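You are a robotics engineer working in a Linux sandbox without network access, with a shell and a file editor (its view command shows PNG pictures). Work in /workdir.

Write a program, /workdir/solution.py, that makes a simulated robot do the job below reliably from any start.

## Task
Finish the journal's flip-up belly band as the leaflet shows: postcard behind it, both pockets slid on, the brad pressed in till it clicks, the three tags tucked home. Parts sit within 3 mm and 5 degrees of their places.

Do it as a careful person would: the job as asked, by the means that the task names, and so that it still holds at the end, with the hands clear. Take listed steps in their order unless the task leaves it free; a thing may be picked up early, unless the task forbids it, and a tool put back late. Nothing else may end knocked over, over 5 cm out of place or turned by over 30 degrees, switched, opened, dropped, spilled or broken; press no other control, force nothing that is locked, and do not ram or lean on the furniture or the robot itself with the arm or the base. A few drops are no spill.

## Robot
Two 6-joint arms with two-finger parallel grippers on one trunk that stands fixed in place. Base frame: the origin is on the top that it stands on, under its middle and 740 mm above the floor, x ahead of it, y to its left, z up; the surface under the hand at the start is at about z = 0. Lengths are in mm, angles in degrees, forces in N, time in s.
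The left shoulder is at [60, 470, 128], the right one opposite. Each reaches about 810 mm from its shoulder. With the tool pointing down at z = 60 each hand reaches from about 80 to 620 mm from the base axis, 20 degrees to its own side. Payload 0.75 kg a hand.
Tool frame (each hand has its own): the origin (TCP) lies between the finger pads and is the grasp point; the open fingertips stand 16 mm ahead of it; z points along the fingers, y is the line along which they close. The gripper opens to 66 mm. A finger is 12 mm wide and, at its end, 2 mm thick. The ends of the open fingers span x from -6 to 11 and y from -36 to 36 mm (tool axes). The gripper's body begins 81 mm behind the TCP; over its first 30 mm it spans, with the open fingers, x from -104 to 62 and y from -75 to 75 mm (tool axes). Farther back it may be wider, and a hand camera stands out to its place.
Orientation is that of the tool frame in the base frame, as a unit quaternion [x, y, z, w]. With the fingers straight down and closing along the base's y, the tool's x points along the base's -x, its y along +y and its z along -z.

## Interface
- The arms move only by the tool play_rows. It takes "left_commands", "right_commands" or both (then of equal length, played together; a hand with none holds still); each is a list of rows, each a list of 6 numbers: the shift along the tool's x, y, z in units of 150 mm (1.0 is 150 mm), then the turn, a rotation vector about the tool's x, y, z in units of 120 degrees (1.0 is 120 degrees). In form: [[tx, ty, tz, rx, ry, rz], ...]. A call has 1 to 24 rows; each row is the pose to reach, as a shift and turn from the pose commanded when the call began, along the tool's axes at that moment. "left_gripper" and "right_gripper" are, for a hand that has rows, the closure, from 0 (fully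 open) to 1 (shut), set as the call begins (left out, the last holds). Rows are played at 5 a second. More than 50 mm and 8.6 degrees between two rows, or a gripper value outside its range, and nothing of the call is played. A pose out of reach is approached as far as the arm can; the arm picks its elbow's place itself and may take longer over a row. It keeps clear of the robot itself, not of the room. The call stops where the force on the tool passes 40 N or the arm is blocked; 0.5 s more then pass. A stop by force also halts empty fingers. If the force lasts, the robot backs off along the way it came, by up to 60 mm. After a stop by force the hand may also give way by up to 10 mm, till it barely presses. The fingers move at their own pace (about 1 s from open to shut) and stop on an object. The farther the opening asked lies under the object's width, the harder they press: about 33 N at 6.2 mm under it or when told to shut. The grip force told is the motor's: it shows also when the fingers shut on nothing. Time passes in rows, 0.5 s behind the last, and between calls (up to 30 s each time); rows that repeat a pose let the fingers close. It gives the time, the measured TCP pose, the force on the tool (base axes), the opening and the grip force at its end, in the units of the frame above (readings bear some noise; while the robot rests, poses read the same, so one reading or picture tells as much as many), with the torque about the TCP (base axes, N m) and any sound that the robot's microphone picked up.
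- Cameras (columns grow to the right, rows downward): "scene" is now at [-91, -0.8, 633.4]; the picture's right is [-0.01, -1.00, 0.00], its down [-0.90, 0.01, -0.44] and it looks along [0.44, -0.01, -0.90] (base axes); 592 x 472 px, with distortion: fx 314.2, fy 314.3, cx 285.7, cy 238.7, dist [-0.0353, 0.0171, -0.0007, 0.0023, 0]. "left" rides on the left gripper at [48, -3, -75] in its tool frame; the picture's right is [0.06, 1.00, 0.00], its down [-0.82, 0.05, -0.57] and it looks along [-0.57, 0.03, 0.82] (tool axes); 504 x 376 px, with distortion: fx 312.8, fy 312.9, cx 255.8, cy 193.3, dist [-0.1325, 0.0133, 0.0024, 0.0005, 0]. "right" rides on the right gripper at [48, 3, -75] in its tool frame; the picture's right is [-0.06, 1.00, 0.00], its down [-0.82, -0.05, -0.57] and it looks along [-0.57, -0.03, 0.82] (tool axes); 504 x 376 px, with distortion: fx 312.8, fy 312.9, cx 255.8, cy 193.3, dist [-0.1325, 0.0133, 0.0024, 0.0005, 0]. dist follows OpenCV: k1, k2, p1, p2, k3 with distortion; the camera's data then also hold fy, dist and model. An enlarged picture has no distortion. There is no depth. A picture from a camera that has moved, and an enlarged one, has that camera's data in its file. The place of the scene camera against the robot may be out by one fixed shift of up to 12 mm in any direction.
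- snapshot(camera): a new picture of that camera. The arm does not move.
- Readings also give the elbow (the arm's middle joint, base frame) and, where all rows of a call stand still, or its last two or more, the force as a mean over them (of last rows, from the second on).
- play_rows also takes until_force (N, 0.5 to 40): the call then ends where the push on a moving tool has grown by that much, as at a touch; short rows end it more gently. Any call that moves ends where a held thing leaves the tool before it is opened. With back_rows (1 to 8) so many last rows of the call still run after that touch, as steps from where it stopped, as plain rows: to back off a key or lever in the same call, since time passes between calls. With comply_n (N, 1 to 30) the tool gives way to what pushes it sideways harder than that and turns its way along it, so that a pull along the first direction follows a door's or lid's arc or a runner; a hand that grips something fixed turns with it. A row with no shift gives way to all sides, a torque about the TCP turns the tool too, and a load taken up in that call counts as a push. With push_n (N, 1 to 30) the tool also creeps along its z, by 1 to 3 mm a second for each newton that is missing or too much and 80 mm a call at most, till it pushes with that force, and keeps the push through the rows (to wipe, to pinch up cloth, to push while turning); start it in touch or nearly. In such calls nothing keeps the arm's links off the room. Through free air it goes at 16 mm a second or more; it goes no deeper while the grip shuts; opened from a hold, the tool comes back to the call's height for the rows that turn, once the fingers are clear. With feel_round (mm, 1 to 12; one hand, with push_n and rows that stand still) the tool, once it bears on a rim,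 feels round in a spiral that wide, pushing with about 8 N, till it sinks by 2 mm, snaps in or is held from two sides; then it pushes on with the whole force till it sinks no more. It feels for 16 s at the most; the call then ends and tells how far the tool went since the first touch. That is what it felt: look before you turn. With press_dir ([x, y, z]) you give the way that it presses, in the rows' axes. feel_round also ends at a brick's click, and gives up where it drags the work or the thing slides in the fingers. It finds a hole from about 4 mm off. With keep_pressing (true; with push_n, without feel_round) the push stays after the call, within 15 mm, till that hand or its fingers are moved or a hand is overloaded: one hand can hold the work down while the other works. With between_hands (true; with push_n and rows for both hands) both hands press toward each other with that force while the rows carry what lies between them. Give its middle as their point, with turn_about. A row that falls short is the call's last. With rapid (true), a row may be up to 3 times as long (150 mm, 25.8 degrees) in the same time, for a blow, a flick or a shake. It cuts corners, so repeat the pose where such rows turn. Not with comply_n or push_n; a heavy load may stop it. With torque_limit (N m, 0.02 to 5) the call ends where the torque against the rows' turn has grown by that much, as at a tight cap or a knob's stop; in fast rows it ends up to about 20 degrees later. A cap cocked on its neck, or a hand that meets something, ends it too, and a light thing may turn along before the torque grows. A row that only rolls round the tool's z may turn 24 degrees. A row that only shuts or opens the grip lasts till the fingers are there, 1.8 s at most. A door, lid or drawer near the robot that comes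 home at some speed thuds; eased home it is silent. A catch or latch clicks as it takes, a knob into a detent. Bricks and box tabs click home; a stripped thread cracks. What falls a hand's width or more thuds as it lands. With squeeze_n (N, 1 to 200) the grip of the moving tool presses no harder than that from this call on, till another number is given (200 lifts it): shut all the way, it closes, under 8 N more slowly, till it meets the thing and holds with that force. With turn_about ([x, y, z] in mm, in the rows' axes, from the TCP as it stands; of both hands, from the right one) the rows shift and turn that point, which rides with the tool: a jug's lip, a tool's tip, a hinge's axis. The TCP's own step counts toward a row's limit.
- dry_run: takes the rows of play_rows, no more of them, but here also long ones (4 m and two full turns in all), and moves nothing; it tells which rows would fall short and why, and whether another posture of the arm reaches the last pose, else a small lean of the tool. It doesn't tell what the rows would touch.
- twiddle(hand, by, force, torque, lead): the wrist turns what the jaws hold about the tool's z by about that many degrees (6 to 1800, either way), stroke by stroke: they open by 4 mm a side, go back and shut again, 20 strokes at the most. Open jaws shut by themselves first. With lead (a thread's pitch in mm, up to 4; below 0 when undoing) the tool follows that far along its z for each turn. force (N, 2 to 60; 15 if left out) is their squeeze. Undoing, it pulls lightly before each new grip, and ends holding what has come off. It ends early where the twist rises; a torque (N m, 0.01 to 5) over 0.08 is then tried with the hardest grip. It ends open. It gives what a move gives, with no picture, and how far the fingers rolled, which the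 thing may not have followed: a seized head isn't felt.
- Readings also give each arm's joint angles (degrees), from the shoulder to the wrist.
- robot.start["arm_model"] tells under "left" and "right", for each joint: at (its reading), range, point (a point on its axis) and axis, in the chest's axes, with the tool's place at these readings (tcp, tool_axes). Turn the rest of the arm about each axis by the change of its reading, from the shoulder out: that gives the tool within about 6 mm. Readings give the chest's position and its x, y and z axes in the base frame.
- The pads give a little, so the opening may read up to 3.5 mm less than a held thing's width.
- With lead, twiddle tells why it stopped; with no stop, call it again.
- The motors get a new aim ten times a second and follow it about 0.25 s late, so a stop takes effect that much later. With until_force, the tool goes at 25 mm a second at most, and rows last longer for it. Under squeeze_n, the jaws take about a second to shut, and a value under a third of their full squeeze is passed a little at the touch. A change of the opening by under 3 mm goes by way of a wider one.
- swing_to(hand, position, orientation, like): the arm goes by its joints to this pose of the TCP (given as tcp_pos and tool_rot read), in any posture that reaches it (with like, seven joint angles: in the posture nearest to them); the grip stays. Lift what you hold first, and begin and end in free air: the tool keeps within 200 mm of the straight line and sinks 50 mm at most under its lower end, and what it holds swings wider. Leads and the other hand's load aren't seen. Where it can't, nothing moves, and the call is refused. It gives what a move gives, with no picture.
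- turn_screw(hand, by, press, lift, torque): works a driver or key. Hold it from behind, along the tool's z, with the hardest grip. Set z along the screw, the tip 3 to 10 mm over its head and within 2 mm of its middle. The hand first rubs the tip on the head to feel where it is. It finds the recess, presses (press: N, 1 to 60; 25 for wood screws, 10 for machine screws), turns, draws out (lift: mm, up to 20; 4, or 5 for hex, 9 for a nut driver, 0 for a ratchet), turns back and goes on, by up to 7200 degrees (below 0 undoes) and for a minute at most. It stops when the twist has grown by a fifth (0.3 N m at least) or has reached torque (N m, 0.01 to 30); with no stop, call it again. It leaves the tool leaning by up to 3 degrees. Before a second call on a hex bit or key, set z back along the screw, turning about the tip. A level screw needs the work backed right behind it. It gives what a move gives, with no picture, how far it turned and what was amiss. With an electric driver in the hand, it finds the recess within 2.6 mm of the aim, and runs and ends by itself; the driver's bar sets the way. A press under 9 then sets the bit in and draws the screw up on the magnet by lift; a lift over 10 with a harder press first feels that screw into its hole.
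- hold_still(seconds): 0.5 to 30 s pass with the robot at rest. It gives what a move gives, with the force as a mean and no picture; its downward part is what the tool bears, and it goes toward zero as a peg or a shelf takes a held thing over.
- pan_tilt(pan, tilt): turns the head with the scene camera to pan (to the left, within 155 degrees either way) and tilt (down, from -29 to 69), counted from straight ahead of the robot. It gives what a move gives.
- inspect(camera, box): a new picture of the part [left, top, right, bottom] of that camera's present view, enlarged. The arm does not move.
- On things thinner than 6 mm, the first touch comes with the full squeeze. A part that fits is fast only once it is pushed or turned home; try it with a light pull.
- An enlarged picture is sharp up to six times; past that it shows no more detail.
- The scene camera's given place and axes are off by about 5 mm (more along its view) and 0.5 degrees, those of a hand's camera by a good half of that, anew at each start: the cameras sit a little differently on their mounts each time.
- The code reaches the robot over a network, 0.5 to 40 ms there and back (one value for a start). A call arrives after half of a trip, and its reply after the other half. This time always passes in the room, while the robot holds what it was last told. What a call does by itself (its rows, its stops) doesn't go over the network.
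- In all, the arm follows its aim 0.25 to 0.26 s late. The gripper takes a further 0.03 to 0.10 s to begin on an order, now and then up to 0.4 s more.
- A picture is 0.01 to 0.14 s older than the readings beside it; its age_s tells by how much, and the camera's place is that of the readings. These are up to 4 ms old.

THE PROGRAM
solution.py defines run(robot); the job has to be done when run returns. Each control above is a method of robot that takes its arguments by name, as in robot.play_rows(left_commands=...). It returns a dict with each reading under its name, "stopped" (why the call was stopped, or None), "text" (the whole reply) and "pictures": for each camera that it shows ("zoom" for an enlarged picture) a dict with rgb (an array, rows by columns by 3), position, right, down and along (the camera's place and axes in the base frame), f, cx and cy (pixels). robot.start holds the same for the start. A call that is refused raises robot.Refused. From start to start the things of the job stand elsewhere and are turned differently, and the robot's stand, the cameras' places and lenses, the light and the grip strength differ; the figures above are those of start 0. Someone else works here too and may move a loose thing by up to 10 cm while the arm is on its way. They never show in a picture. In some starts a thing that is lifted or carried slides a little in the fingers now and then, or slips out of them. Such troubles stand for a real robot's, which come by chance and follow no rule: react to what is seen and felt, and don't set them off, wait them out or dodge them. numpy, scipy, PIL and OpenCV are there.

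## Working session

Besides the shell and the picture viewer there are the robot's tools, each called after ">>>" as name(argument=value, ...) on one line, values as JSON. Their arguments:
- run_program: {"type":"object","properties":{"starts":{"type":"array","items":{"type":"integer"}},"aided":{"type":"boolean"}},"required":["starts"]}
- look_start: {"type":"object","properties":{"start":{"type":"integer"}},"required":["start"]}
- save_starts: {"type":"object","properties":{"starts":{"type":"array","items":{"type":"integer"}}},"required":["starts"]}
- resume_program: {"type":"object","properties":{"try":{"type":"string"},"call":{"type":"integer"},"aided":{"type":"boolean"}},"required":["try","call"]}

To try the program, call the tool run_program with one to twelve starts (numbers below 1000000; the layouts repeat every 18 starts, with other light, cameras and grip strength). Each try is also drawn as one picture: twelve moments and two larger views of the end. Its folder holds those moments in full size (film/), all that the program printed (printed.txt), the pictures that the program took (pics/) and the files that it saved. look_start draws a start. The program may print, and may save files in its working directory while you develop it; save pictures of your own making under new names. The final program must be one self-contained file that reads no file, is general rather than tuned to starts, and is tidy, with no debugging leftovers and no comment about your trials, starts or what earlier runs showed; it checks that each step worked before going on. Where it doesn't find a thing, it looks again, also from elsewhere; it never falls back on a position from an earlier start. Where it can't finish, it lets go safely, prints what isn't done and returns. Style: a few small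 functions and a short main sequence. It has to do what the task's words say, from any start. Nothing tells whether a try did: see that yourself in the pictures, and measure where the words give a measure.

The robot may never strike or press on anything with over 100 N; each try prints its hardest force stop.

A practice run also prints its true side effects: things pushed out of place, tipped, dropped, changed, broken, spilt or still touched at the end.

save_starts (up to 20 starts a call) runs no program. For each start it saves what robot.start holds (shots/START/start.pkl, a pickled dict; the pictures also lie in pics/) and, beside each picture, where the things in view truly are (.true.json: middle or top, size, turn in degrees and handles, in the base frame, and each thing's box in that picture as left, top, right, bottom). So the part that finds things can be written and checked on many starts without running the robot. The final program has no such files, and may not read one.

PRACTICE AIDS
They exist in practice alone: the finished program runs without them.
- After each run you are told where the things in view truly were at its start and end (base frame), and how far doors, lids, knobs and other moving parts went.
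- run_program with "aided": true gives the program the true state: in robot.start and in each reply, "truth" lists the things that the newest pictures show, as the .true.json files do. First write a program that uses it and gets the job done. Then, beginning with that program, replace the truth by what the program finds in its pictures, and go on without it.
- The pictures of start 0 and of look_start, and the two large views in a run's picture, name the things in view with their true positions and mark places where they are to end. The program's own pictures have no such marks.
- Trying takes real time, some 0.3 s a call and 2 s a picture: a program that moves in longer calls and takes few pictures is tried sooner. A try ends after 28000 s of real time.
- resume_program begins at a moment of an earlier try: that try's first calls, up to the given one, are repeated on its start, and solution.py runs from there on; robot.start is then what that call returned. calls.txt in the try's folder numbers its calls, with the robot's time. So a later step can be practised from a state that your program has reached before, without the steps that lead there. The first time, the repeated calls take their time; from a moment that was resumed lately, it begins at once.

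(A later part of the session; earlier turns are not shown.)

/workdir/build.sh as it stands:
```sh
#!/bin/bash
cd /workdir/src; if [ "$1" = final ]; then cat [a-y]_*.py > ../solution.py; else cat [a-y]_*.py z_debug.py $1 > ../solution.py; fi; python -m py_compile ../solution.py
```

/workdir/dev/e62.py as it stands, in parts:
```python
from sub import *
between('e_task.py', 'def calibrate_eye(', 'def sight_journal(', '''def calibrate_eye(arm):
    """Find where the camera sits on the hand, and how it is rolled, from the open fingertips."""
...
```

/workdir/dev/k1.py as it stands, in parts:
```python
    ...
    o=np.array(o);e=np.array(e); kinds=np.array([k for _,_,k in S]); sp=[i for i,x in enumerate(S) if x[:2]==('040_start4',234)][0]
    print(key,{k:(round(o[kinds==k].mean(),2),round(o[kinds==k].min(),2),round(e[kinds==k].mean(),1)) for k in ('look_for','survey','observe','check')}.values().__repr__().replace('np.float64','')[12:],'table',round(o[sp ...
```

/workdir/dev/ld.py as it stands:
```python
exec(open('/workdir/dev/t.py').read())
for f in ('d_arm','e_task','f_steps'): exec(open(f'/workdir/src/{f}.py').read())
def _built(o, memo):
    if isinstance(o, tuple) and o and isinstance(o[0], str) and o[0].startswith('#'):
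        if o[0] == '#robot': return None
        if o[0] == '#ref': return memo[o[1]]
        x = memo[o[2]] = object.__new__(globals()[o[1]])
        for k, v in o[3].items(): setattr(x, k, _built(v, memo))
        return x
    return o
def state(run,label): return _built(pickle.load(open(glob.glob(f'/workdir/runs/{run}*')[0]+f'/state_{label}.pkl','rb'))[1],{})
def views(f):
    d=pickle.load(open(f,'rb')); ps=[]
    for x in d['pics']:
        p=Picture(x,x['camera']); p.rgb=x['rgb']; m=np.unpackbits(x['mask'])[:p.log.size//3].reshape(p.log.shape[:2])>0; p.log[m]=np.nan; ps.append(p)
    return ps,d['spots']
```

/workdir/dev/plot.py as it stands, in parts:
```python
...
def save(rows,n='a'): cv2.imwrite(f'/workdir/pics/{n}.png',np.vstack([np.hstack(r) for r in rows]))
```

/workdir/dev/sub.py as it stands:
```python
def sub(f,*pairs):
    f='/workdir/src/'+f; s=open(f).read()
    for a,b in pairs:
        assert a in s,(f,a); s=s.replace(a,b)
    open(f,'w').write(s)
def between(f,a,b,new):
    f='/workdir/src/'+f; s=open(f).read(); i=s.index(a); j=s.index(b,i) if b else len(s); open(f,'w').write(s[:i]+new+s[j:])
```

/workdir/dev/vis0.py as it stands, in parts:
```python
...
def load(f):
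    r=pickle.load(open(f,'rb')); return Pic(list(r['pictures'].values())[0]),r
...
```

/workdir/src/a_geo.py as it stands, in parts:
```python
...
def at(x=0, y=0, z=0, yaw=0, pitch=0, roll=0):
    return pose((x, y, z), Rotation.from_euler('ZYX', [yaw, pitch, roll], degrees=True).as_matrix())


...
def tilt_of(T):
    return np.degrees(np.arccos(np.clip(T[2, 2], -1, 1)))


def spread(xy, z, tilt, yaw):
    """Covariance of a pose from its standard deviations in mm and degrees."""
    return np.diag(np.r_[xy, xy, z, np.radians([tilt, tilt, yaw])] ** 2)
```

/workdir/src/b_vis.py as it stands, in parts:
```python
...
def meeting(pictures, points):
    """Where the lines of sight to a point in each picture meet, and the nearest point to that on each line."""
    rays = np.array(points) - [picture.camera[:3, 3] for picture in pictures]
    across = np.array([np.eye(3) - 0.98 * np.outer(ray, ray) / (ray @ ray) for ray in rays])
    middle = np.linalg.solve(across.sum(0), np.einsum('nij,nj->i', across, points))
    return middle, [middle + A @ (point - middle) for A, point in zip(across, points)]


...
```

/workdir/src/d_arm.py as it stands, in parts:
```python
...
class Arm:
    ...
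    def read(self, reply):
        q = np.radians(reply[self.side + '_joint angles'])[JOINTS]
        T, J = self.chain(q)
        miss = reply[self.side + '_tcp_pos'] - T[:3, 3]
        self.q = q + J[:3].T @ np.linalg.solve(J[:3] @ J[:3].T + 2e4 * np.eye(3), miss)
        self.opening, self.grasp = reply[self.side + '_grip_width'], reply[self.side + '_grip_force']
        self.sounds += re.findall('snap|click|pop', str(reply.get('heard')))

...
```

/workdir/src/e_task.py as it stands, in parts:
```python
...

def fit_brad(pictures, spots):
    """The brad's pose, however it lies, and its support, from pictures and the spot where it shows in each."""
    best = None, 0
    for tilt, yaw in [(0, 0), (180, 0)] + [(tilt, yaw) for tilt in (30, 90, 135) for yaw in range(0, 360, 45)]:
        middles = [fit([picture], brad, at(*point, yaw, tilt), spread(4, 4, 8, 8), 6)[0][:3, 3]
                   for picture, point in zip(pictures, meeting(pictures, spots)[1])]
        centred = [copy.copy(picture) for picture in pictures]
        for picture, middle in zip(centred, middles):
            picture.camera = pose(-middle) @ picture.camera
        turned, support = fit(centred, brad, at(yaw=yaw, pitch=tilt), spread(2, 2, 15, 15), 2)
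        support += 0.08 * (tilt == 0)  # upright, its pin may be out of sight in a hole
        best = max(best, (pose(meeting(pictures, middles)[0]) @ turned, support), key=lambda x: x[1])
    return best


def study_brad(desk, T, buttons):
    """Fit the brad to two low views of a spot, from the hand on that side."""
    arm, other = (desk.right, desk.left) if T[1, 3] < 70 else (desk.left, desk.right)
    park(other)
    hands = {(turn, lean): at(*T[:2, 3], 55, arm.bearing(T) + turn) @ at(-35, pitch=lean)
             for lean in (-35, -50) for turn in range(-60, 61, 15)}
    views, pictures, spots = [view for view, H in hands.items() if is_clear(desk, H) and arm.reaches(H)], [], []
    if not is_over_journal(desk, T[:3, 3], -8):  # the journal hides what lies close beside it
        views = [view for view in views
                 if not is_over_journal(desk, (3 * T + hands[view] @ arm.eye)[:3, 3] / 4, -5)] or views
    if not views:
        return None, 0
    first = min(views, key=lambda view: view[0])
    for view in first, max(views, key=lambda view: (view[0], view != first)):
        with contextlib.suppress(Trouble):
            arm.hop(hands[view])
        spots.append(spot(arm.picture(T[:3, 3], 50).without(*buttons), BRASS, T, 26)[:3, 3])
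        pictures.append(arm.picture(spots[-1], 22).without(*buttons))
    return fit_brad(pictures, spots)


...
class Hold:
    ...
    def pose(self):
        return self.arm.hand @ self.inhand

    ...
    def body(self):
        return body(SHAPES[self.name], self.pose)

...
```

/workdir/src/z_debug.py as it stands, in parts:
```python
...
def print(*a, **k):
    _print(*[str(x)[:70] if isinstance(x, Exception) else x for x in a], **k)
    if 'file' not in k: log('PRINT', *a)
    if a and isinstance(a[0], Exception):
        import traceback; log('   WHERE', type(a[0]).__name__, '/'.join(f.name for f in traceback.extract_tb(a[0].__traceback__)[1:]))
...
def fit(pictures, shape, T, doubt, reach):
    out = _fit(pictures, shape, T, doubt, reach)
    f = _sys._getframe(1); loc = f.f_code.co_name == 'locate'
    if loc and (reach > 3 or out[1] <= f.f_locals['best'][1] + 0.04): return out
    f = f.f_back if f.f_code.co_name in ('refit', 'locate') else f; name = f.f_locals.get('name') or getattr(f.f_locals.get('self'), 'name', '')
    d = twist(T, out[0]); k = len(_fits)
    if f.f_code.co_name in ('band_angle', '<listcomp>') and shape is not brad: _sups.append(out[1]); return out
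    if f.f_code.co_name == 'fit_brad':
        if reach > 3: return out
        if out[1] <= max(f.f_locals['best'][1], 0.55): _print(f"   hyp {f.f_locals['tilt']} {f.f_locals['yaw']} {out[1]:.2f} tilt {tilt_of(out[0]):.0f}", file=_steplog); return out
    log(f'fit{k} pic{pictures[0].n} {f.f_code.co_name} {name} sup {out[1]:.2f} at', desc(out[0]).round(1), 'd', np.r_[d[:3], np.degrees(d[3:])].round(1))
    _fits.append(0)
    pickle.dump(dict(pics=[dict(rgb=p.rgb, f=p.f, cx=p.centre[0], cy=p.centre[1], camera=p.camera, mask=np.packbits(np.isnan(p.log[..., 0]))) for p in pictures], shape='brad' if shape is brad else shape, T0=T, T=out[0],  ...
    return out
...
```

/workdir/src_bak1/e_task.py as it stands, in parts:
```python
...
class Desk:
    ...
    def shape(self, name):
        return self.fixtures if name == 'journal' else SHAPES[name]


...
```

```bash
cd /workdir/dev; cat > bev.py <<'EOF'
exec(open('/workdir/dev/ld.py').read())
S,R=pickle.load(open('/workdir/dev/bres.pkl','rb'))
print(S[0])
def low(T): return body(brad,T)[:,2].min()
def pick(r,rd,tilts,bonus,pen):
    c=[(res[rd][1]+bonus*(t==0 if bonus>0 else 0)-pen*(low(res[rd][0])<-5),res[rd][0],res[rd][1]) for t,res in r if t in tilts]
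    return max(c,key=lambda x:x[0])
for rd in (0,1,2):
  for tilts in ((0,180,30,90,135),(0,180,30,57,90,135),(0,180,57,135),(0,180,57,90,135)):
    for bonus,pen in ((0.08,0),(0.08,0.1),(0.04,0.1)):
        bad=0;bad20=0;st=[];sf=[]
        for s,r in zip(S,R):
            sc,T,sup=pick(r,rd,tilts,bonus,pen)
            if s['kind']=='T': e=abs(tilt_of(T)-s['tilt']); bad+=e>8; bad20+=e>20; st.append(sc)
            else: sf.append(sc)
        print(rd,tilts,bonus,pen,'bad',bad,bad20,'T',np.sort(st)[:5],'F',np.sort(sf)[-5:])
EOF
python bev.py
```

```text
{'f': '/workdir/runs/047_start7/views566.pkl', 'true': array([132., -73.,  11.]), 'tilt': 180, 'kind': 'T', 'sup': 0.92, 'p': array([129.5, -69. ,   7.2]), 't': 2}
0 (0, 180, 30, 90, 135) 0.08 0 bad 14 12 T [0.35 0.42 0.43 0.47 0.51] F [0.42 0.43 0.44 0.46 0.5 ]
0 (0, 180, 30, 90, 135) 0.08 0.1 bad 13 11 T [0.35 0.37 0.41 0.42 0.43] F [0.42 0.43 0.44 0.46 0.5 ]
0 (0, 180, 30, 90, 135) 0.04 0.1 bad 12 11 T [0.35 0.37 0.39 0.41 0.42] F [0.42 0.43 0.44 0.46 0.46]
0 (0, 180, 30, 57, 90, 135) 0.08 0 bad 7 6 T [0.35 0.42 0.43 0.47 0.51] F [0.42 0.43 0.44 0.46 0.5 ]
0 (0, 180, 30, 57, 90, 135) 0.08 0.1 bad 6 5 T [0.35 0.37 0.41 0.42 0.43] F [0.42 0.43 0.44 0.46 0.5 ]
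0 (0, 180, 30, 57, 90, 135) 0.04 0.1 bad 5 5 T [0.35 0.37 0.39 0.41 0.42] F [0.42 0.43 0.44 0.46 0.46]
0 (0, 180, 57, 135) 0.08 0 bad 35 33 T [0.35 0.39 0.42 0.42 0.42] F [0.4  0.4  0.41 0.44 0.5 ]
0 (0, 180, 57, 135) 0.08 0.1 bad 34 32 T [0.29 0.32 0.32 0.35 0.36] F [0.4  0.4  0.4  0.44 0.5 ]
0 (0, 180, 57, 135) 0.04 0.1 bad 35 32 T [0.29 0.31 0.32 0.35 0.36] F [0.4  0.4  0.4  0.4  0.46]
0 (0, 180, 57, 90, 135) 0.08 0 bad 7 6 T [0.35 0.42 0.43 0.47 0.51] F [0.42 0.43 0.44 0.46 0.5 ]
0 (0, 180, 57, 90, 135) 0.08 0.1 bad 6 5 T [0.35 0.37 0.41 0.42 0.43] F [0.42 0.43 0.44 0.46 0.5 ]
0 (0, 180, 57, 90, 135) 0.04 0.1 bad 6 5 T [0.35 0.37 0.39 0.41 0.42] F [0.42 0.43 0.44 0.46 0.46]
1 (0, 180, 30, 90, 135) 0.08 0 bad 8 5 T [0.36 0.38 0.47 0.47 0.49] F [0.45 0.45 0.45 0.47 0.49]
1 (0, 180, 30, 90, 135) 0.08 0.1 bad 7 3 T [0.36 0.37 0.38 0.39 0.41] F [0.45 0.45 0.45 0.47 0.49]
1 (0, 180, 30, 90, 135) 0.04 0.1 bad 8 4 T [0.36 0.37 0.38 0.39 0.41] F [0.44 0.45 0.45 0.46 0.49]
1 (0, 180, 30, 57, 90, 135) 0.08 0 bad 5 4 T [0.37 0.38 0.49 0.51 0.54] F [0.45 0.45 0.45 0.49 0.56]
1 (0, 180, 30, 57, 90, 135) 0.08 0.1 bad 4 3 T [0.37 0.38 0.39 0.44 0.47] F [0.45 0.45 0.45 0.49 0.56]
1 (0, 180, 30, 57, 90, 135) 0.04 0.1 bad 4 3 T [0.37 0.38 0.39 0.44 0.47] F [0.44 0.45 0.45 0.49 0.56]
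1 (0, 180, 57, 135) 0.08 0 bad 18 15 T [0.35 0.37 0.43 0.45 0.5 ] F [0.41 0.42 0.45 0.46 0.56]
1 (0, 180, 57, 135) 0.08 0.1 bad 17 14 T [0.33 0.35 0.35 0.37 0.44] F [0.41 0.42 0.45 0.46 0.56]
1 (0, 180, 57, 135) 0.04 0.1 bad 17 14 T [0.33 0.35 0.35 0.37 0.44] F [0.41 0.41 0.42 0.46 0.56]
1 (0, 180, 57, 90, 135) 0.08 0 bad 5 5 T [0.37 0.38 0.49 0.51 0.54] F [0.45 0.45 0.45 0.49 0.56]
1 (0, 180, 57, 90, 135) 0.08 0.1 bad 4 4 T [0.37 0.38 0.39 0.44 0.47] F [0.45 0.45 0.45 0.49 0.56]
1 (0, 180, 57, 90, 135) 0.04 0.1 bad 4 4 T [0.37 0.38 0.39 0.44 0.47] F [0.44 0.45 0.45 0.49 0.56]
2 (0, 180, 30, 90, 135) 0.08 0 bad 7 4 T [0.34 0.37 0.46 0.49 0.57] F [0.43 0.43 0.45 0.45 0.52]
2 (0, 180, 30, 90, 135) 0.08 0.1 bad 7 4 T [0.34 0.36 0.37 0.39 0.47] F [0.43 0.43 0.45 0.45 0.52]
2 (0, 180, 30, 90, 135) 0.04 0.1 bad 7 4 T [0.34 0.36 0.37 0.39 0.47] F [0.43 0.43 0.45 0.45 0.52]
2 (0, 180, 30, 57, 90, 135) 0.08 0 bad 3 3 T [0.37 0.42 0.48 0.49 0.57] F [0.43 0.45 0.45 0.45 0.52]
2 (0, 180, 30, 57, 90, 135) 0.08 0.1 bad 3 3 T [0.37 0.38 0.39 0.42 0.47] F [0.43 0.45 0.45 0.45 0.52]
2 (0, 180, 30, 57, 90, 135) 0.04 0.1 bad 3 3 T [0.37 0.38 0.39 0.42 0.47] F [0.43 0.45 0.45 0.45 0.52]
2 (0, 180, 57, 135) 0.08 0 bad 18 14 T [0.36 0.42 0.45 0.48 0.49] F [0.42 0.43 0.45 0.45 0.52]
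2 (0, 180, 57, 135) 0.08 0.1 bad 17 13 T [0.35 0.36 0.38 0.39 0.42] F [0.42 0.43 0.45 0.45 0.52]
2 (0, 180, 57, 135) 0.04 0.1 bad 18 14 T [0.35 0.36 0.38 0.39 0.42] F [0.42 0.43 0.45 0.45 0.52]
2 (0, 180, 57, 90, 135) 0.08 0 bad 4 4 T [0.37 0.42 0.48 0.49 0.53] F [0.43 0.45 0.45 0.45 0.52]
2 (0, 180, 57, 90, 135) 0.08 0.1 bad 4 4 T [0.37 0.38 0.39 0.42 0.47] F [0.43 0.45 0.45 0.45 0.52]
2 (0, 180, 57, 90, 135) 0.04 0.1 bad 5 5 T [0.37 0.38 0.39 0.42 0.47] F [0.43 0.45 0.45 0.45 0.52]
```

```bash
cd /workdir/dev; cat >> bev.py <<'EOF'
print()
for s,r in zip(S,R):
    if s['kind']!='T': continue
    o=[pick(r,rd,(0,180,30,57,90,135),0.08,0) for rd in (0,1,2)]
    if any(abs(tilt_of(x[1])-s['tilt'])>8 or x[0]<0.7 for x in o):
        print(s['f'][14:],s['true'],s['tilt'],[(round(x[0],2),round(tilt_of(x[1])),round(norm(x[1][:3,3]-s['true']),1)) for x in o])
EOF
python bev.py | sed -n '/^$/,$p' | sed 's/np.float64//g'
```

```text
049_start16/views601.pkl [133. -84.  11.] 180 [((0.35), 123, (7.4)), ((0.37), 61, (5.9)), ((0.42), 56, (6.7))]
049_start2/views804.pkl [152.  31.  30.] 0 [((0.65), 95, (7.4)), ((0.69), 11, (7.5)), ((0.7), 1, (7.4))]
050_start115/views457.pkl [115.  47.   8.] 92 [((0.55), 92, (13.3)), ((0.61), 91, (14.9)), ((0.62), 91, (14.8))]
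050_start115/views516.pkl [115.  47.   8.] 92 [((0.43), 15, (22.7)), ((0.38), 90, (25.0)), ((0.37), 89, (25.0))]
050_start115/views576.pkl [115.  47.   8.] 92 [((0.47), 98, (15.3)), ((0.49), 97, (15.1)), ((0.49), 144, (15.1))]
050_start115/views635.pkl [115.  47.   8.] 92 [((0.58), 91, (13.6)), ((0.54), 90, (14.8)), ((0.48), 84, (15.5))]
050_start115/views694.pkl [115.  47.   8.] 92 [((0.51), 93, (12.9)), ((0.57), 91, (14.8)), ((0.57), 91, (14.8))]
050_start8/views637.pkl [196.   6.  30.] 0 [((0.57), 2, (7.1)), ((0.51), 70, (6.6)), ((0.71), 1, (6.4))]
053_start124/views444.pkl [157.  64.  33.] 180 [((0.68), 2, (8.7)), ((0.89), 180, (8.7)), ((0.89), 179, (8.5))]
057_start180/views523.pkl [ 189. -165.   18.] 23 [((0.71), 10, (2.5)), ((1.04), 23, (2.6)), ((1.03), 23, (2.6))]
057_start187/views697.pkl [118.  -9.   8.] 92 [((0.57), 94, (8.8)), ((0.92), 91, (10.1)), ((0.93), 91, (10.1))]
057_start187/views788.pkl [117.  -7.   8.] 92 [((0.7), 90, (10.2)), ((0.68), 90, (10.2)), ((0.71), 90, (10.2))]
057_start187/views861.pkl [117.  -7.   8.] 92 [((0.59), 90, (10.2)), ((0.68), 90, (11.1)), ((0.74), 90, (11.0))]
061_start205/views336.pkl [ 185. -236.   16.] 92 [((0.42), 132, (4.3)), ((0.54), 135, (5.7)), ((0.77), 135, (5.7))]
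062_start227/views758.pkl [137. -88.  11.] 180 [((0.87), 3, (6.8)), ((0.83), 4, (6.7)), ((0.86), 179, (6.7))]
```

```bash
cd /workdir/dev; cat > /tmp/e4.py <<'EOF'
exec(open('/workdir/dev/sub.py').read())
between('e_task.py','def fit_brad(','def study_brad(','''def fit_brad(pictures, spots):
    """The brad's pose, however it lies, and its support, from pictures and the spot where it shows in each."""
    best = None, 0
    for tilt, yaw in [(0, 0), (180, 0), *itertools.product((30, 57, 90, 135), range(0, 360, 45))]:
        turned, middles, centred = at(yaw=yaw, pitch=tilt), spots, [copy.copy(picture) for picture in pictures]
        for reach in (6, 4, 2):
            middles = [fit([picture], brad, pose(point, turned[:3, :3]), spread(4, 4, 8, 8), reach)[0][:3, 3]
                       for picture, point in zip(pictures, meeting(pictures, middles)[1])]
            for view, picture, middle in zip(centred, pictures, middles):
                view.camera = pose(-middle) @ picture.camera
            turned, support = fit(centred, brad, pose(R=turned[:3, :3]), spread(2, 2, 15, 15), 2)
        support += 0.08 * (tilt == 0)  # upright, its pin may be out of sight in a hole
        best = max(best, (pose(meeting(pictures, middles)[0]) @ turned, support), key=lambda found: found[1])
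    return best


''')
sub('z_debug.py',("        if reach > 3: return out\n        if out[1] <= max(f.f_locals['best'][1], 0.55)","        if len(pictures) == 1 or f.f_locals['reach'] > 2: return out\n        if out[1] <= max(f.f_locals['best'][1], 0.55)"))
EOF
python /tmp/e4.py; cat > /tmp/t4.py <<'EOF'
exec(open('/workdir/dev/ld.py').read())
for f in ('053_start124/views444','057_start180/views523','062_start227/views758'):
    t=time.time(); T,s=fit_brad(*views('/workdir/runs/'+f+'.pkl')); print(T[:3,3],tilt_of(T),s,time.time()-t)
EOF
python /tmp/t4.py; python plan2.py 061 062 | cut -c1-200 | head -40; cd ..; ./build.sh
```

```text
[160.55  57.64  28.53] 179.46907421382863 0.8911245972682704 10.966906309127808
[ 188.78 -166.41   20.15] 23.194843286057143 1.0266666666666666 10.900669574737549
[138.16 -84.29   5.57] 178.7040353753989 0.856164406475199 10.44005799293518
061_start205 (189.8, -238.4, 17.2) 92 -16 | [164, -48] [-50, 44] 0 | ('right', [-16, -20], [-45, -22], 90, 0)
```

>>> run_program(starts=[228,229,230,231,232,233,234,235,236,237,238,239], aided=true)

```text
start 228: the program ran to its end; ended at 687 s after 659 calls; force stops 0; side effects: none; picture: runs/063_start228/film.png
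truly, at the start (base frame, mm): open journal middle [284.0, 76.0, 14.0], turned -93.0 degrees; fern postcard middle [231.0, -145.0, 20.0], turned -94.0 degrees; rose pocket middle [395.0, -127.0, 20.0], turned -94.0 degrees; blue pocket middle [315.0, -122.0, 20.0], turned -94.0 degrees; kraft button tag middle [401.0, -233.0, 20.0], turned -94.0 degrees; striped button tag middle [344.0, -229.0, 20.0], turned -94.0 degrees; dotted button tag middle [286.0, -225.0, 20.0], turned -94.0 degrees; brass brad middle [213.0, -244.0, 20.0], turned -94.0 degrees; belly band middle [397.0, 10.0, 132.0], turned to 97.0 degrees (shut 0.0, open 150.0); belly band leaflet middle [537.0, 211.0, 133.0], turned -85.0 degrees; ephemera board middle [311.0, -181.0, 10.0], turned -94.0 degrees
truly, at the end (base frame, mm): open journal middle [288.0, 81.0, 14.0], turned -93.0 degrees; fern postcard middle [290.0, 21.0, 27.0], turned -93.0 degrees; rose pocket middle [336.0, 18.0, 29.0], turned -92.0 degrees; blue pocket middle [245.0, 24.0, 29.0], turned -93.0 degrees; kraft button tag middle [334.0, 4.0, 35.0], turned -92.0 degrees; striped button tag middle [244.0, 10.0, 35.0], turned -93.0 degrees; dotted button tag middle [232.0, 169.0, 27.0], turned -93.0 degrees; brass brad middle [191.0, 26.0, 29.0], turned -96.0 degrees; pink toddler t-shirt middle [338.0, 555.0, 23.0]; ephemera board middle [311.0, -182.0, 10.0], turned -94.0 degrees; belly band leaflet middle [537.0, 211.0, 133.0], turned -85.0 degrees; belly band middle [284.0, 21.0, 28.0], turned to -0.0 degrees (shut 0.0, open 150.0)
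truly, parts that move: belly band turns from 0 (shut) to 150 (open) degrees: 97 at the start, -0 to 97 on the way, -0 at the end
The belly band is finished.
END fern -0.2,0.1,0,0; rose 0.4,1.2,0,1; blue -0.8,0.0,0,0; brass 0.0,0.0,0,0; kraft 0.5,-0.0,0,1; striped -0.8,-0.2,0,0; dotted 0.4,-0.5,0,0 calls 658

start 229: the program ran to its end; ended at 747 s after 679 calls; force stops 0; side effects: none; picture: runs/063_start229/film.png
truly, at the start (base frame, mm): open journal middle [221.0, 95.0, 14.0], turned -82.0 degrees; fern postcard middle [169.0, -157.0, 20.0], turned -95.0 degrees; rose pocket middle [333.0, -140.0, 20.0], turned -95.0 degrees; blue pocket middle [253.0, -133.0, 20.0], turned -95.0 degrees; kraft button tag middle [338.0, -246.0, 20.0], turned -95.0 degrees; striped button tag middle [281.0, -241.0, 20.0], turned -95.0 degrees; dotted button tag middle [223.0, -236.0, 20.0], turned -95.0 degrees; brass brad middle [150.0, -255.0, 20.0], turned -95.0 degrees; belly band middle [345.0, 50.0, 132.0], turned to 97.0 degrees (shut 0.0, open 150.0); ephemera board middle [248.0, -193.0, 10.0], turned -95.0 degrees; belly band leaflet middle [514.0, 176.0, 133.0], turned -94.0 degrees
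truly, at the end (base frame, mm): open journal middle [243.0, 84.0, 14.0], turned -82.0 degrees; fern postcard middle [256.0, 26.0, 27.0], turned -82.0 degrees; rose pocket middle [302.0, 31.0, 29.0], turned -81.0 degrees; blue pocket middle [213.0, 20.0, 29.0], turned -82.0 degrees; kraft button tag middle [304.0, 17.0, 35.0], turned -81.0 degrees; striped button tag middle [214.0, 6.0, 35.0], turned -82.0 degrees; dotted button tag middle [172.0, 161.0, 27.0], turned -83.0 degrees; brass brad middle [158.0, 12.0, 29.0], turned -86.0 degrees; pink toddler t-shirt middle [288.0, 555.0, 23.0]; ephemera board middle [248.0, -193.0, 10.0], turned -95.0 degrees; belly band leaflet middle [514.0, 176.0, 133.0], turned -94.0 degrees
truly, parts that move: belly band turns from 0 (shut) to 150 (open) degrees: 97 at the start, -0 to 101.3 on the way, -0 at the end
The belly band is finished.
END fern -0.8,-0.2,0,0; rose 0.7,1.0,0,1; blue -0.8,1.4,0,0; brass -0.5,-0.2,0,0; kraft 0.8,1.1,0,1; striped -0.8,0.4,0,0; dotted -0.8,0.4,0,-1 calls 678

start 230: the program ran to its end; ended at 700 s after 649 calls; force stops 0; side effects: none; picture: runs/063_start230/film.png
truly, at the start (base frame, mm): open journal middle [219.0, 95.0, 14.0], turned -102.0 degrees; fern postcard middle [182.0, -162.0, 20.0], turned -90.0 degrees; rose pocket middle [344.0, -132.0, 20.0], turned -90.0 degrees; blue pocket middle [264.0, -132.0, 20.0], turned -90.0 degrees; kraft button tag middle [358.0, -237.0, 20.0], turned -90.0 degrees; striped button tag middle [300.0, -237.0, 20.0], turned -90.0 degrees; dotted button tag middle [242.0, -237.0, 20.0], turned -90.0 degrees; brass brad middle [163.0, -238.0, 19.0], turned -17.0 degrees; belly band middle [320.0, 12.0, 132.0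], turned to 97.0 degrees (shut 0.0, open 150.0); belly band leaflet middle [503.0, 237.0, 133.0], turned -92.0 degrees; ephemera board middle [264.0, -192.0, 10.0], turned -90.0 degrees
truly, at the end (base frame, mm): open journal middle [258.0, 84.0, 14.0], turned -102.0 degrees; fern postcard middle [251.0, 25.0, 27.0], turned -102.0 degrees; rose pocket middle [296.0, 16.0, 29.0], turned -102.0 degrees; blue pocket middle [207.0, 35.0, 29.0], turned -102.0 degrees; kraft button tag middle [292.0, 2.0, 35.0], turned -103.0 degrees; striped button tag middle [204.0, 21.0, 35.0], turned -103.0 degrees; dotted button tag middle [218.0, 181.0, 27.0], turned -103.0 degrees; brass brad middle [154.0, 46.0, 29.0], turned -29.0 degrees; pink toddler t-shirt middle [288.0, 556.0, 23.0]; ephemera board middle [264.0, -192.0, 10.0], turned -90.0 degrees; belly band leaflet middle [503.0, 237.0, 133.0], turned -92.0 degrees; belly band middle [245.0, 26.0, 28.0], turned to -0.0 degrees (shut 0.0, open 150.0)
truly, parts that move: belly band turns from 0 (shut) to 150 (open) degrees: 97 at the start, -0 to 101.5 on the way, -0 at the end
The belly band is finished.
END fern -0.8,0.4,0,0; rose -1.4,1.3,0,0; blue -1.5,0.3,0,0; brass -1.2,0.2,0,0; kraft -0.9,0.3,0,-1; striped -1.1,0.3,0,-1; dotted -1.3,0.7,0,-1 calls 648

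start 231: the program ran to its end; ended at 914 s after 879 calls; force stops 0; side effects: none; picture: runs/063_start231/film.png
truly, at the start (base frame, mm): open journal middle [277.0, 91.0, 14.0], turned -78.0 degrees; fern postcard middle [240.0, -165.0, 20.0], turned -94.0 degrees; rose pocket middle [404.0, -147.0, 20.0], turned -94.0 degrees; blue pocket middle [324.0, -141.0, 20.0], turned -94.0 degrees; kraft button tag middle [410.0, -252.0, 20.0], turned -94.0 degrees; striped button tag middle [353.0, -248.0, 20.0], turned -94.0 degrees; dotted button tag middle [295.0, -244.0, 20.0], turned -94.0 degrees; brass brad middle [222.0, -264.0, 20.0], turned -94.0 degrees; belly band middle [403.0, 57.0, 132.0], turned to 97.0 degrees (shut 0.0, open 150.0); ephemera board middle [320.0, -201.0, 10.0], turned -94.0 degrees; belly band leaflet middle [559.0, 196.0, 133.0], turned -96.0 degrees
truly, at the end (base frame, mm): open journal middle [278.0, 90.0, 14.0], turned -77.0 degrees; fern postcard middle [296.0, 33.0, 27.0], turned -77.0 degrees; rose pocket middle [340.0, 43.0, 29.0], turned -76.0 degrees; blue pocket middle [252.0, 24.0, 29.0], turned -77.0 degrees; kraft button tag middle [343.0, 30.0, 35.0], turned -76.0 degrees; striped button tag middle [256.0, 11.0, 35.0], turned -77.0 degrees; dotted button tag middle [200.0, 161.0, 27.0], turned -78.0 degrees; brass brad middle [199.0, 11.0, 29.0], turned -81.0 degrees; pink toddler t-shirt middle [338.0, 556.0, 23.0]; ephemera board middle [318.0, -201.0, 10.0], turned -94.0 degrees
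truly, parts that move: belly band turns from 0 (shut) to 150 (open) degrees: 97 at the start, -0 to 97 on the way, -0 at the end
the right arm was stopped (stopped in row 9 (right hand): the held thi
the right arm was stopped (stopped in row 9 (right hand): the held thi
the right arm was stopped (stopped in row 8 (right hand): the held thi
The belly band is finished.
END fern -0.4,-0.3,0,0; rose -0.3,-0.2,0,1; blue -1.5,-0.2,0,0; brass -0.8,-0.7,0,0; kraft -0.9,-0.2,0,1; striped -2.0,0.8,0,0; dotted -1.4,-0.0,0,-1 calls 878

start 232: the program ran to its end; ended at 953 s after 847 calls; force stops 0; side effects: none; picture: runs/063_start232/film.png
truly, at the start (base frame, mm): open journal middle [225.0, 76.0, 14.0], turned -106.0 degrees; fern postcard middle [178.0, -186.0, 20.0], turned -87.0 degrees; rose pocket middle [338.0, -147.0, 20.0], turned -87.0 degrees; blue pocket middle [258.0, -151.0, 20.0], turned -87.0 degrees; kraft button tag middle [358.0, -251.0, 20.0], turned -87.0 degrees; striped button tag middle [300.0, -254.0, 20.0], turned -87.0 degrees; dotted button tag middle [244.0, -256.0, 20.0], turned -84.0 degrees; brass brad middle [220.0, -297.0, 19.0], turned -138.0 degrees; belly band middle [322.0, -13.0, 132.0], turned to 97.0 degrees (shut 0.0, open 150.0); ephemera board middle [262.0, -211.0, 10.0], turned -87.0 degrees; belly band leaflet middle [514.0, 260.0, 133.0], turned -87.0 degrees
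truly, at the end (base frame, mm): open journal middle [254.0, 104.0, 14.0], turned -107.0 degrees; fern postcard middle [243.0, 45.0, 27.0], turned -106.0 degrees; rose pocket middle [285.0, 33.0, 29.0], turned -107.0 degrees; blue pocket middle [199.0, 59.0, 29.0], turned -107.0 degrees; kraft button tag middle [281.0, 20.0, 35.0], turned -106.0 degrees; striped button tag middle [195.0, 46.0, 35.0], turned -106.0 degrees; dotted button tag middle [221.0, 203.0, 27.0], turned -108.0 degrees; brass brad middle [147.0, 74.0, 29.0], turned 124.0 degrees; pink toddler t-shirt middle [288.0, 556.0, 23.0]; ephemera board middle [262.0, -211.0, 10.0], turned -87.0 degrees; belly band leaflet middle [514.0, 260.0, 133.0], turned -87.0 degrees; belly band middle [236.0, 47.0, 28.0], turned to -0.0 degrees (shut 0.0, open 150.0)
truly, parts that move: belly band turns from 0 (shut) to 150 (open) degrees: 97 at the start, -0 to 101.8 on the way, -0 at the end
the striped tag drags the blue pocket along
The belly band is finished.
END fern -0.4,1.7,0,1; rose -1.2,0.4,0,0; blue -0.9,0.6,0,0; brass -0.0,0.4,0,0; kraft -1.6,0.4,0,1; striped -1.3,0.5,0,1; dotted 0.3,-0.5,0,-1 calls 846

start 233: the program ran to its end; ended at 695 s after 646 calls; force stops 0; side effects: none; picture: runs/063_start233/film.png
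truly, at the start (base frame, mm): open journal middle [273.0, 76.0, 14.0], turned -84.0 degrees; fern postcard middle [222.0, -164.0, 20.0], turned -91.0 degrees; rose pocket middle [384.0, -137.0, 20.0], turned -91.0 degrees; blue pocket middle [304.0, -136.0, 20.0], turned -91.0 degrees; kraft button tag middle [397.0, -242.0, 20.0], turned -91.0 degrees; striped button tag middle [339.0, -241.0, 20.0], turned -91.0 degrees; dotted button tag middle [281.0, -240.0, 20.0], turned -91.0 degrees; brass brad middle [209.0, -264.0, 20.0], turned -91.0 degrees; belly band middle [395.0, 28.0, 132.0], turned to 97.0 degrees (shut 0.0, open 150.0); belly band leaflet middle [574.0, 213.0, 133.0], turned -90.0 degrees; ephemera board middle [303.0, -196.0, 10.0], turned -91.0 degrees
truly, at the end (base frame, mm): open journal middle [273.0, 76.0, 14.0], turned -84.0 degrees; fern postcard middle [282.0, 18.0, 27.0], turned -84.0 degrees; rose pocket middle [329.0, 22.0, 29.0], turned -84.0 degrees; blue pocket middle [239.0, 13.0, 29.0], turned -84.0 degrees; kraft button tag middle [330.0, 7.0, 35.0], turned -84.0 degrees; striped button tag middle [241.0, -1.0, 35.0], turned -84.0 degrees; dotted button tag middle [205.0, 156.0, 27.0], turned -86.0 degrees; brass brad middle [185.0, 7.0, 29.0], turned -85.0 degrees; pink toddler t-shirt middle [338.0, 556.0, 23.0]; ephemera board middle [303.0, -196.0, 10.0], turned -91.0 degrees
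truly, parts that move: belly band turns from 0 (shut) to 150 (open) degrees: 97 at the start, -0 to 97 on the way, -0 at the end
The belly band is finished.
END fern -1.4,-2.1,0,0; rose -0.4,0.0,0,0; blue -0.9,-0.4,0,0; brass -0.6,-0.7,0,0; kraft 0.6,-0.5,0,0; striped -0.8,0.1,0,0; dotted -1.4,0.7,0,-2 calls 645

start 234: the program ran to its end; ended at 742 s after 706 calls; force stops 0; side effects: none; picture: runs/063_start234/film.png
truly, at the start (base frame, mm): open journal middle [281.0, 88.0, 14.0], turned -102.0 degrees; fern postcard middle [219.0, -160.0, 20.0], turned -95.0 degrees; rose pocket middle [383.0, -143.0, 20.0], turned -95.0 degrees; blue pocket middle [303.0, -136.0, 20.0], turned -95.0 degrees; kraft button tag middle [388.0, -249.0, 20.0], turned -95.0 degrees; striped button tag middle [330.0, -244.0, 20.0], turned -95.0 degrees; dotted button tag middle [273.0, -239.0, 20.0], turned -95.0 degrees; brass brad middle [200.0, -258.0, 20.0], turned -95.0 degrees; belly band middle [382.0, 5.0, 132.0], turned to 97.0 degrees (shut 0.0, open 150.0); ephemera board middle [298.0, -196.0, 10.0], turned -95.0 degrees; belly band leaflet middle [571.0, 194.0, 133.0], turned -93.0 degrees
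truly, at the end (base frame, mm): open journal middle [281.0, 88.0, 14.0], turned -102.0 degrees; fern postcard middle [273.0, 29.0, 27.0], turned -102.0 degrees; rose pocket middle [318.0, 19.0, 29.0], turned -103.0 degrees; blue pocket middle [229.0, 38.0, 29.0], turned -102.0 degrees; kraft button tag middle [315.0, 5.0, 35.0], turned -103.0 degrees; striped button tag middle [226.0, 25.0, 35.0], turned -102.0 degrees; dotted button tag middle [240.0, 184.0, 27.0], turned -103.0 degrees; brass brad middle [176.0, 49.0, 29.0], turned -106.0 degrees; pink toddler t-shirt middle [338.0, 555.0, 23.0]; ephemera board middle [298.0, -196.0, 10.0], turned -95.0 degrees
truly, parts that move: belly band turns from 0 (shut) to 150 (open) degrees: 97 at the start, -0 to 97 on the way, -0 at the end
The belly band is finished.
END fern -0.6,-0.6,0,0; rose -0.2,0.5,0,-1; blue -0.3,-0.5,0,0; brass -0.0,-0.6,0,0; kraft 0.1,0.5,0,-1; striped -0.9,-0.7,0,0; dotted -0.1,-0.1,0,-1 calls 705

start 235: the program ran to its end; ended at 730 s after 689 calls; force stops 0; side effects: none; picture: runs/063_start235/film.png
truly, at the start (base frame, mm): open journal middle [245.0, 65.0, 14.0], turned -91.0 degrees; fern postcard middle [168.0, -175.0, 20.0], turned -90.0 degrees; rose pocket middle [330.0, -145.0, 20.0], turned -90.0 degrees; blue pocket middle [250.0, -145.0, 20.0], turned -90.0 degrees; kraft button tag middle [344.0, -250.0, 20.0], turned -90.0 degrees; striped button tag middle [286.0, -250.0, 20.0], turned -90.0 degrees; dotted button tag middle [228.0, -250.0, 20.0], turned -90.0 degrees; brass brad middle [157.0, -275.0, 20.0], turned -90.0 degrees; belly band middle [361.0, 4.0, 132.0], turned to 97.0 degrees (shut 0.0, open 150.0); belly band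 leaflet middle [507.0, 172.0, 133.0], turned -91.0 degrees; ephemera board middle [250.0, -205.0, 10.0], turned -90.0 degrees
truly, at the end (base frame, mm): open journal middle [246.0, 66.0, 14.0], turned -91.0 degrees; fern postcard middle [250.0, 7.0, 27.0], turned -91.0 degrees; rose pocket middle [296.0, 5.0, 29.0], turned -90.0 degrees; blue pocket middle [205.0, 7.0, 29.0], turned -91.0 degrees; kraft button tag middle [296.0, -9.0, 35.0], turned -90.0 degrees; striped button tag middle [206.0, -6.0, 35.0], turned -90.0 degrees; dotted button tag middle [188.0, 154.0, 27.0], turned -93.0 degrees; brass brad middle [151.0, 7.0, 29.0], turned -90.0 degrees; pink toddler t-shirt middle [288.0, 556.0, 23.0]; ephemera board middle [250.0, -205.0, 10.0], turned -90.0 degrees; belly band leaflet middle [507.0, 172.0, 133.0], turned -91.0 degrees
truly, parts that move: belly band turns from 0 (shut) to 150 (open) degrees: 97 at the start, -0 to 97 on the way, -0 at the end
The belly band is finished.
END fern -1.1,0.0,0,0; rose 0.1,1.1,0,1; blue -0.3,0.0,0,0; brass 0.6,0.0,0,0; kraft 0.1,1.3,0,1; striped -1.3,1.3,0,1; dotted -1.7,0.5,0,-2 calls 688

start 236: the program ran to its end; ended at 751 s after 684 calls; force stops 0; side effects: none; picture: runs/063_start236/film.png
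truly, at the start (base frame, mm): open journal middle [214.0, 77.0, 14.0], turned -106.0 degrees; fern postcard middle [168.0, -175.0, 20.0], turned -90.0 degrees; rose pocket middle [330.0, -145.0, 20.0], turned -90.0 degrees; blue pocket middle [250.0, -145.0, 20.0], turned -90.0 degrees; kraft button tag middle [344.0, -250.0, 20.0], turned -90.0 degrees; striped button tag middle [286.0, -250.0, 20.0], turned -90.0 degrees; dotted button tag middle [228.0, -250.0, 20.0], turned -90.0 degrees; brass brad middle [157.0, -275.0, 20.0], turned -90.0 degrees; belly band middle [309.0, -14.0, 132.0], turned to 97.0 degrees (shut 0.0, open 150.0); ephemera board middle [250.0, -205.0, 10.0], turned -90.0 degrees; belly band leaflet middle [522.0, 237.0, 133.0], turned -88.0 degrees
truly, at the end (base frame, mm): open journal middle [261.0, 58.0, 14.0], turned -106.0 degrees; fern postcard middle [249.0, -2.0, 27.0], turned -105.0 degrees; rose pocket middle [292.0, -13.0, 29.0], turned -106.0 degrees; blue pocket middle [205.0, 12.0, 29.0], turned -107.0 degrees; kraft button tag middle [288.0, -27.0, 35.0], turned -106.0 degrees; striped button tag middle [202.0, -2.0, 35.0], turned -107.0 degrees; dotted button tag middle [227.0, 156.0, 27.0], turned -107.0 degrees; brass brad middle [154.0, 26.0, 29.0], turned -105.0 degrees; pink toddler t-shirt middle [288.0, 555.0, 23.0]; ephemera board middle [250.0, -206.0, 10.0], turned -90.0 degrees; belly band leaflet middle [522.0, 237.0, 133.0], turned -88.0 degrees
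truly, parts that move: belly band turns from 0 (shut) to 150 (open) degrees: 97 at the start, -0 to 100.6 on the way, -0 at the end
The belly band is finished.
END fern 1.0,0.0,0,1; rose -0.3,-0.6,0,0; blue -0.3,-1.2,0,-1; brass 0.3,-0.0,0,0; kraft 0.3,-0.6,0,0; striped -0.1,-0.2,0,-1; dotted 0.5,0.3,0,-1 calls 683

start 237: the program ran to its end; ended at 727 s after 695 calls; force stops 0; side effects: none; picture: runs/063_start237/film.png
truly, at the start (base frame, mm): open journal middle [274.0, 80.0, 14.0], turned -85.0 degrees; fern postcard middle [219.0, -150.0, 20.0], turned -90.0 degrees; rose pocket middle [381.0, -120.0, 20.0], turned -90.0 degrees; blue pocket middle [301.0, -120.0, 20.0], turned -90.0 degrees; kraft button tag middle [395.0, -225.0, 20.0], turned -90.0 degrees; striped button tag middle [337.0, -225.0, 20.0], turned -90.0 degrees; dotted button tag middle [279.0, -225.0, 20.0], turned -90.0 degrees; brass brad middle [232.0, -266.0, 19.0], turned -118.0 degrees; belly band middle [395.0, 30.0, 132.0], turned to 97.0 degrees (shut 0.0, open 150.0); belly band leaflet middle [554.0, 190.0, 133.0], turned -90.0 degrees; ephemera board middle [301.0, -180.0, 10.0], turned -90.0 degrees
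truly, at the end (base frame, mm): open journal middle [275.0, 80.0, 14.0], turned -85.0 degrees; fern postcard middle [285.0, 22.0, 27.0], turned -85.0 degrees; rose pocket middle [329.0, 26.0, 29.0], turned -85.0 degrees; blue pocket middle [240.0, 18.0, 29.0], turned -85.0 degrees; kraft button tag middle [331.0, 11.0, 35.0], turned -84.0 degrees; striped button tag middle [242.0, 3.0, 35.0], turned -85.0 degrees; dotted button tag middle [208.0, 160.0, 27.0], turned -86.0 degrees; brass brad middle [186.0, 12.0, 29.0], turned -113.0 degrees; pink toddler t-shirt middle [338.0, 556.0, 23.0]; ephemera board middle [301.0, -180.0, 10.0], turned -90.0 degrees; folded toddler t-shirt middle [69.0, 760.0, 36.0], turned -89.0 degrees
truly, parts that move: belly band turns from 0 (shut) to 150 (open) degrees: 97 at the start, -0 to 97 on the way, -0 at the end
The belly band is finished.
END fern -1.3,-0.1,0,0; rose -1.5,-0.9,0,0; blue -1.3,-0.3,0,0; brass -0.0,-0.6,0,0; kraft -0.4,-0.2,0,1; striped -0.2,0.4,0,0; dotted -0.2,0.2,0,-1 calls 694

start 238: the program ran to its end; ended at 675 s after 648 calls; force stops 0; side effects: none; picture: runs/063_start238/film.png
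truly, at the start (base frame, mm): open journal middle [248.0, 86.0, 14.0], turned -93.0 degrees; fern postcard middle [175.0, -188.0, 20.0], turned -85.0 degrees; rose pocket middle [334.0, -145.0, 20.0], turned -85.0 degrees; blue pocket middle [254.0, -152.0, 20.0], turned -85.0 degrees; kraft button tag middle [357.0, -248.0, 20.0], turned -85.0 degrees; striped button tag middle [299.0, -253.0, 20.0], turned -85.0 degrees; dotted button tag middle [241.0, -258.0, 20.0], turned -85.0 degrees; brass brad middle [172.0, -289.0, 20.0], turned -85.0 degrees; belly band middle [361.0, 19.0, 132.0], turned to 97.0 degrees (shut 0.0, open 150.0); belly band leaflet middle [501.0, 211.0, 133.0], turned -93.0 degrees; ephemera board middle [259.0, -211.0, 10.0], turned -85.0 degrees
truly, at the end (base frame, mm): open journal middle [249.0, 87.0, 14.0], turned -93.0 degrees; fern postcard middle [251.0, 27.0, 27.0], turned -93.0 degrees; rose pocket middle [295.0, 25.0, 29.0], turned -93.0 degrees; blue pocket middle [206.0, 30.0, 29.0], turned -94.0 degrees; kraft button tag middle [295.0, 11.0, 35.0], turned -93.0 degrees; striped button tag middle [205.0, 17.0, 35.0], turned -94.0 degrees; dotted button tag middle [194.0, 176.0, 27.0], turned -95.0 degrees; brass brad middle [152.0, 33.0, 29.0], turned -88.0 degrees; pink toddler t-shirt middle [288.0, 555.0, 23.0]; ephemera board middle [259.0, -212.0, 10.0], turned -85.0 degrees; belly band leaflet middle [501.0, 211.0, 133.0], turned -93.0 degrees; belly band middle [245.0, 27.0, 28.0], turned to -0.0 degrees (shut 0.0, open 150.0)
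truly, parts that move: belly band turns from 0 (shut) to 150 (open) degrees: 97 at the start, -0 to 97 on the way, -0 at the end
The belly band is finished.
END fern -0.2,0.1,0,0; rose -0.5,-0.8,0,0; blue -0.8,0.0,0,-1; brass -1.0,-0.0,0,0; kraft -0.5,-0.1,0,0; striped -1.8,-0.3,0,-1; dotted -0.7,0.4,0,-2 calls 647

start 239: the program ran to its end; ended at 771 s after 729 calls; force stops 0; side effects: none; picture: runs/063_start239/film.png
truly, at the start (base frame, mm): open journal middle [219.0, 80.0, 14.0], turned -98.0 degrees; fern postcard middle [175.0, -182.0, 20.0], turned -88.0 degrees; rose pocket middle [336.0, -147.0, 20.0], turned -88.0 degrees; blue pocket middle [256.0, -149.0, 20.0], turned -88.0 degrees; kraft button tag middle [353.0, -251.0, 20.0], turned -88.0 degrees; striped button tag middle [295.0, -253.0, 20.0], turned -88.0 degrees; dotted button tag middle [237.0, -255.0, 20.0], turned -88.0 degrees; brass brad middle [167.0, -282.0, 20.0], turned -88.0 degrees; belly band middle [340.0, 3.0, 129.0], turned to 104.7 degrees (shut 0.0, open 150.0); ephemera board middle [258.0, -209.0, 10.0], turned -88.0 degrees; belly band leaflet middle [502.0, 241.0, 133.0], turned -88.0 degrees
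truly, at the end (base frame, mm): open journal middle [252.0, 72.0, 14.0], turned -97.0 degrees; fern postcard middle [249.0, 11.0, 27.0], turned -97.0 degrees; rose pocket middle [294.0, 6.0, 29.0], turned -98.0 degrees; blue pocket middle [205.0, 18.0, 29.0], turned -97.0 degrees; kraft button tag middle [292.0, -8.0, 35.0], turned -97.0 degrees; striped button tag middle [204.0, 5.0, 35.0], turned -97.0 degrees; dotted button tag middle [203.0, 165.0, 27.0], turned -98.0 degrees; brass brad middle [151.0, 25.0, 29.0], turned -96.0 degrees; pink toddler t-shirt middle [288.0, 555.0, 23.0]; ephemera board middle [257.0, -210.0, 10.0], turned -88.0 degrees; belly band leaflet middle [502.0, 241.0, 133.0], turned -88.0 degrees
truly, parts that move: belly band turns from 0 (shut) to 150 (open) degrees: 104.7 at the start, -0 to 111.1 on the way, -0 at the end
The belly band is finished.
END fern 0.9,-0.5,0,0; rose 0.4,-0.3,0,-1; blue -0.7,-0.1,0,0; brass -1.0,-0.5,0,0; kraft 0.5,-0.5,0,0; striped -1.6,0.5,0,0; dotted -1.0,0.0,0,-1 calls 728
```

View /workdir/runs/063_start232/film.png

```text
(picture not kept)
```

```bash
cd /workdir; ls runs/063_start232 | grep -v '^fit' | head -40; ls runs/063_start232/film; grep -h -E 'PRINT|WHERE' runs/063_start23[12]/log.txt | cut -c1-220; grep -h -E 'calibrate_eye' runs/063_*/log.txt | awk '{for(i=1;i<=NF;i++) if($i=="sup") print $(i+1)}' | sort -n | uniq -c | tail -12
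```

```text
calls.txt
film
film.png
log.txt
pics
printed.txt
solution.py
state_band.pkl
state_blue.pkl
state_brad.pkl
state_brad2.pkl
state_dotted.pkl
state_get_ready.pkl
state_kraft.pkl
state_kraft2.pkl
state_left.pkl
state_postcard.pkl
state_postcard2.pkl
state_postcard22.pkl
state_right.pkl
state_rose.pkl
state_rose2.pkl
state_striped.pkl
state_striped2.pkl
steps.txt
views371.pkl
views418.pkl
00_0s.png
01_37s.png
02_74s.png
03_119s.png
04_167s.png
05_244s.png
06_301s.png
07_428s.png
08_590s.png
09_736s.png
10_860s.png
11_953s.png
[80 163s] PRINT the right arm was stopped (stopped in row 9 (right hand): the held thi
[80 163s]    WHERE Trouble finish/place_part/lay_postcard/_ca/carry/hop/move/_pl/play
[206 396s] PRINT the right arm was stopped (stopped in row 9 (right hand): the held thi
[206 396s]    WHERE Trouble finish/place_part/slide_home/move/_pl/play
[397 754s] PRINT the right arm was stopped (stopped in row 8 (right hand): the held thi
[397 754s]    WHERE Trouble finish/place_part/thread_pocket/_ca/carry/hop/move/_pl/play
[878 1571s] PRINT The belly band is finished.
[878 1572s] PRINT END fern -0.4,-0.3,0,0; rose -0.3,-0.2,0,1; blue -1.5,-0.2,0,0; brass -0.8,-0.7,0,0; kraft -0.9,-0.2,0,1; striped -2.0,0.8,0,0; dotted -1.4,-0.0,0,-1 calls 878
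[610 1185s] PRINT the striped tag drags the blue pocket along
[610 1185s]    WHERE Trouble finish/place_part/slide_home
[846 1558s] PRINT The belly band is finished.
[846 1559s] PRINT END fern -0.4,1.7,0,1; rose -1.2,0.4,0,0; blue -0.9,0.6,0,0; brass -0.0,0.4,0,0; kraft -1.6,0.4,0,1; striped -1.3,0.5,0,1; dotted 0.3,-0.5,0,-1 calls 846
      2 0.68
      1 0.69
      1 0.70
      1 0.71
     11 0.72
      2 0.74
      2 0.75
      2 0.78
      2 0.81
      1 0.94
     16 0.97
    160 1.00
```

```bash
cd /workdir; ls pics | head -60; ls surv | head; ls runs | cut -c1-3 | uniq -c | head -20; ls runs/001*/ runs/001*/pics | head -40
```

```text
a.png
b.png
b1.png
b2.png
c1.png
c2.png
jb.png
leaf.png
m0.png
m1.png
m2.png
board0.pkl
board0.png
board1.pkl
board1.png
board10.pkl
board10.png
board11.pkl
board11.png
board12.pkl
board12.png
      2 040
      6 041
      1 042
      1 043
      1 044
      1 045
      4 046
      1 047
      1 048
      4 049
     11 050
      1 051
     12 052
     12 053
     12 054
     11 055
      6 056
     10 057
      3 058
      1 059ls: cannot access 'runs/001*/': No such file or directory
ls: cannot access 'runs/001*/pics': No such file or directory
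```

```bash
cd /workdir; ls surv | sed 's/[0-9]//g' | sort | uniq -c; ls surv | grep -i leaf | head -40; python -c "
import cv2;print(cv2.imread('pics/leaf.png').shape)"
```

```text
     18 board.pkl
     18 board.png
     18 brad.pkl
     18 brad.png
     18 jour.pkl
     18 jour.png
     18 leaf.pkl
     18 leaf.png
     18 s.pkl
     18 s.png
leaf0.pkl
leaf0.png
leaf1.pkl
leaf1.png
leaf10.pkl
leaf10.png
leaf11.pkl
leaf11.png
leaf12.pkl
leaf12.png
leaf13.pkl
leaf13.png
leaf14.pkl
leaf14.png
leaf15.pkl
leaf15.png
leaf16.pkl
leaf16.png
leaf17.pkl
leaf17.png
leaf2.pkl
leaf2.png
leaf3.pkl
leaf3.png
leaf4.pkl
leaf4.png
leaf5.pkl
leaf5.png
leaf6.pkl
leaf6.png
leaf7.pkl
leaf7.png
leaf8.pkl
leaf8.png
leaf9.pkl
leaf9.png
(1428, 1776, 3)
```

```bash
cd /workdir; cat > /tmp/leaf.py <<'EOF'
import cv2,numpy as np
ims=[cv2.imread(f'surv/leaf{i}.png') for i in range(18)]
print(ims[0].shape)
sift=cv2.SIFT_create(); k0,d0=sift.detectAndCompute(ims[0],None); out=[]
for im in ims:
    k,d=sift.detectAndCompute(im,None); m=[a for a,b in cv2.BFMatcher().knnMatch(d,d0,k=2) if a.distance<0.75*b.distance]
    H,_=cv2.findHomography(np.float32([k[a.queryIdx].pt for a in m]),np.float32([k0[a.trainIdx].pt for a in m]),cv2.RANSAC,2)
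    out.append(cv2.warpPerspective(im,H,ims[0].shape[1::-1]))
np.save('/tmp/leafs.npy',np.array(out))
cv2.imwrite('pics/a.png',np.hstack([out[0],np.median(out,0).astype(np.uint8)]))
EOF
python /tmp/leaf.py
```

```text
(476, 592, 3)
```

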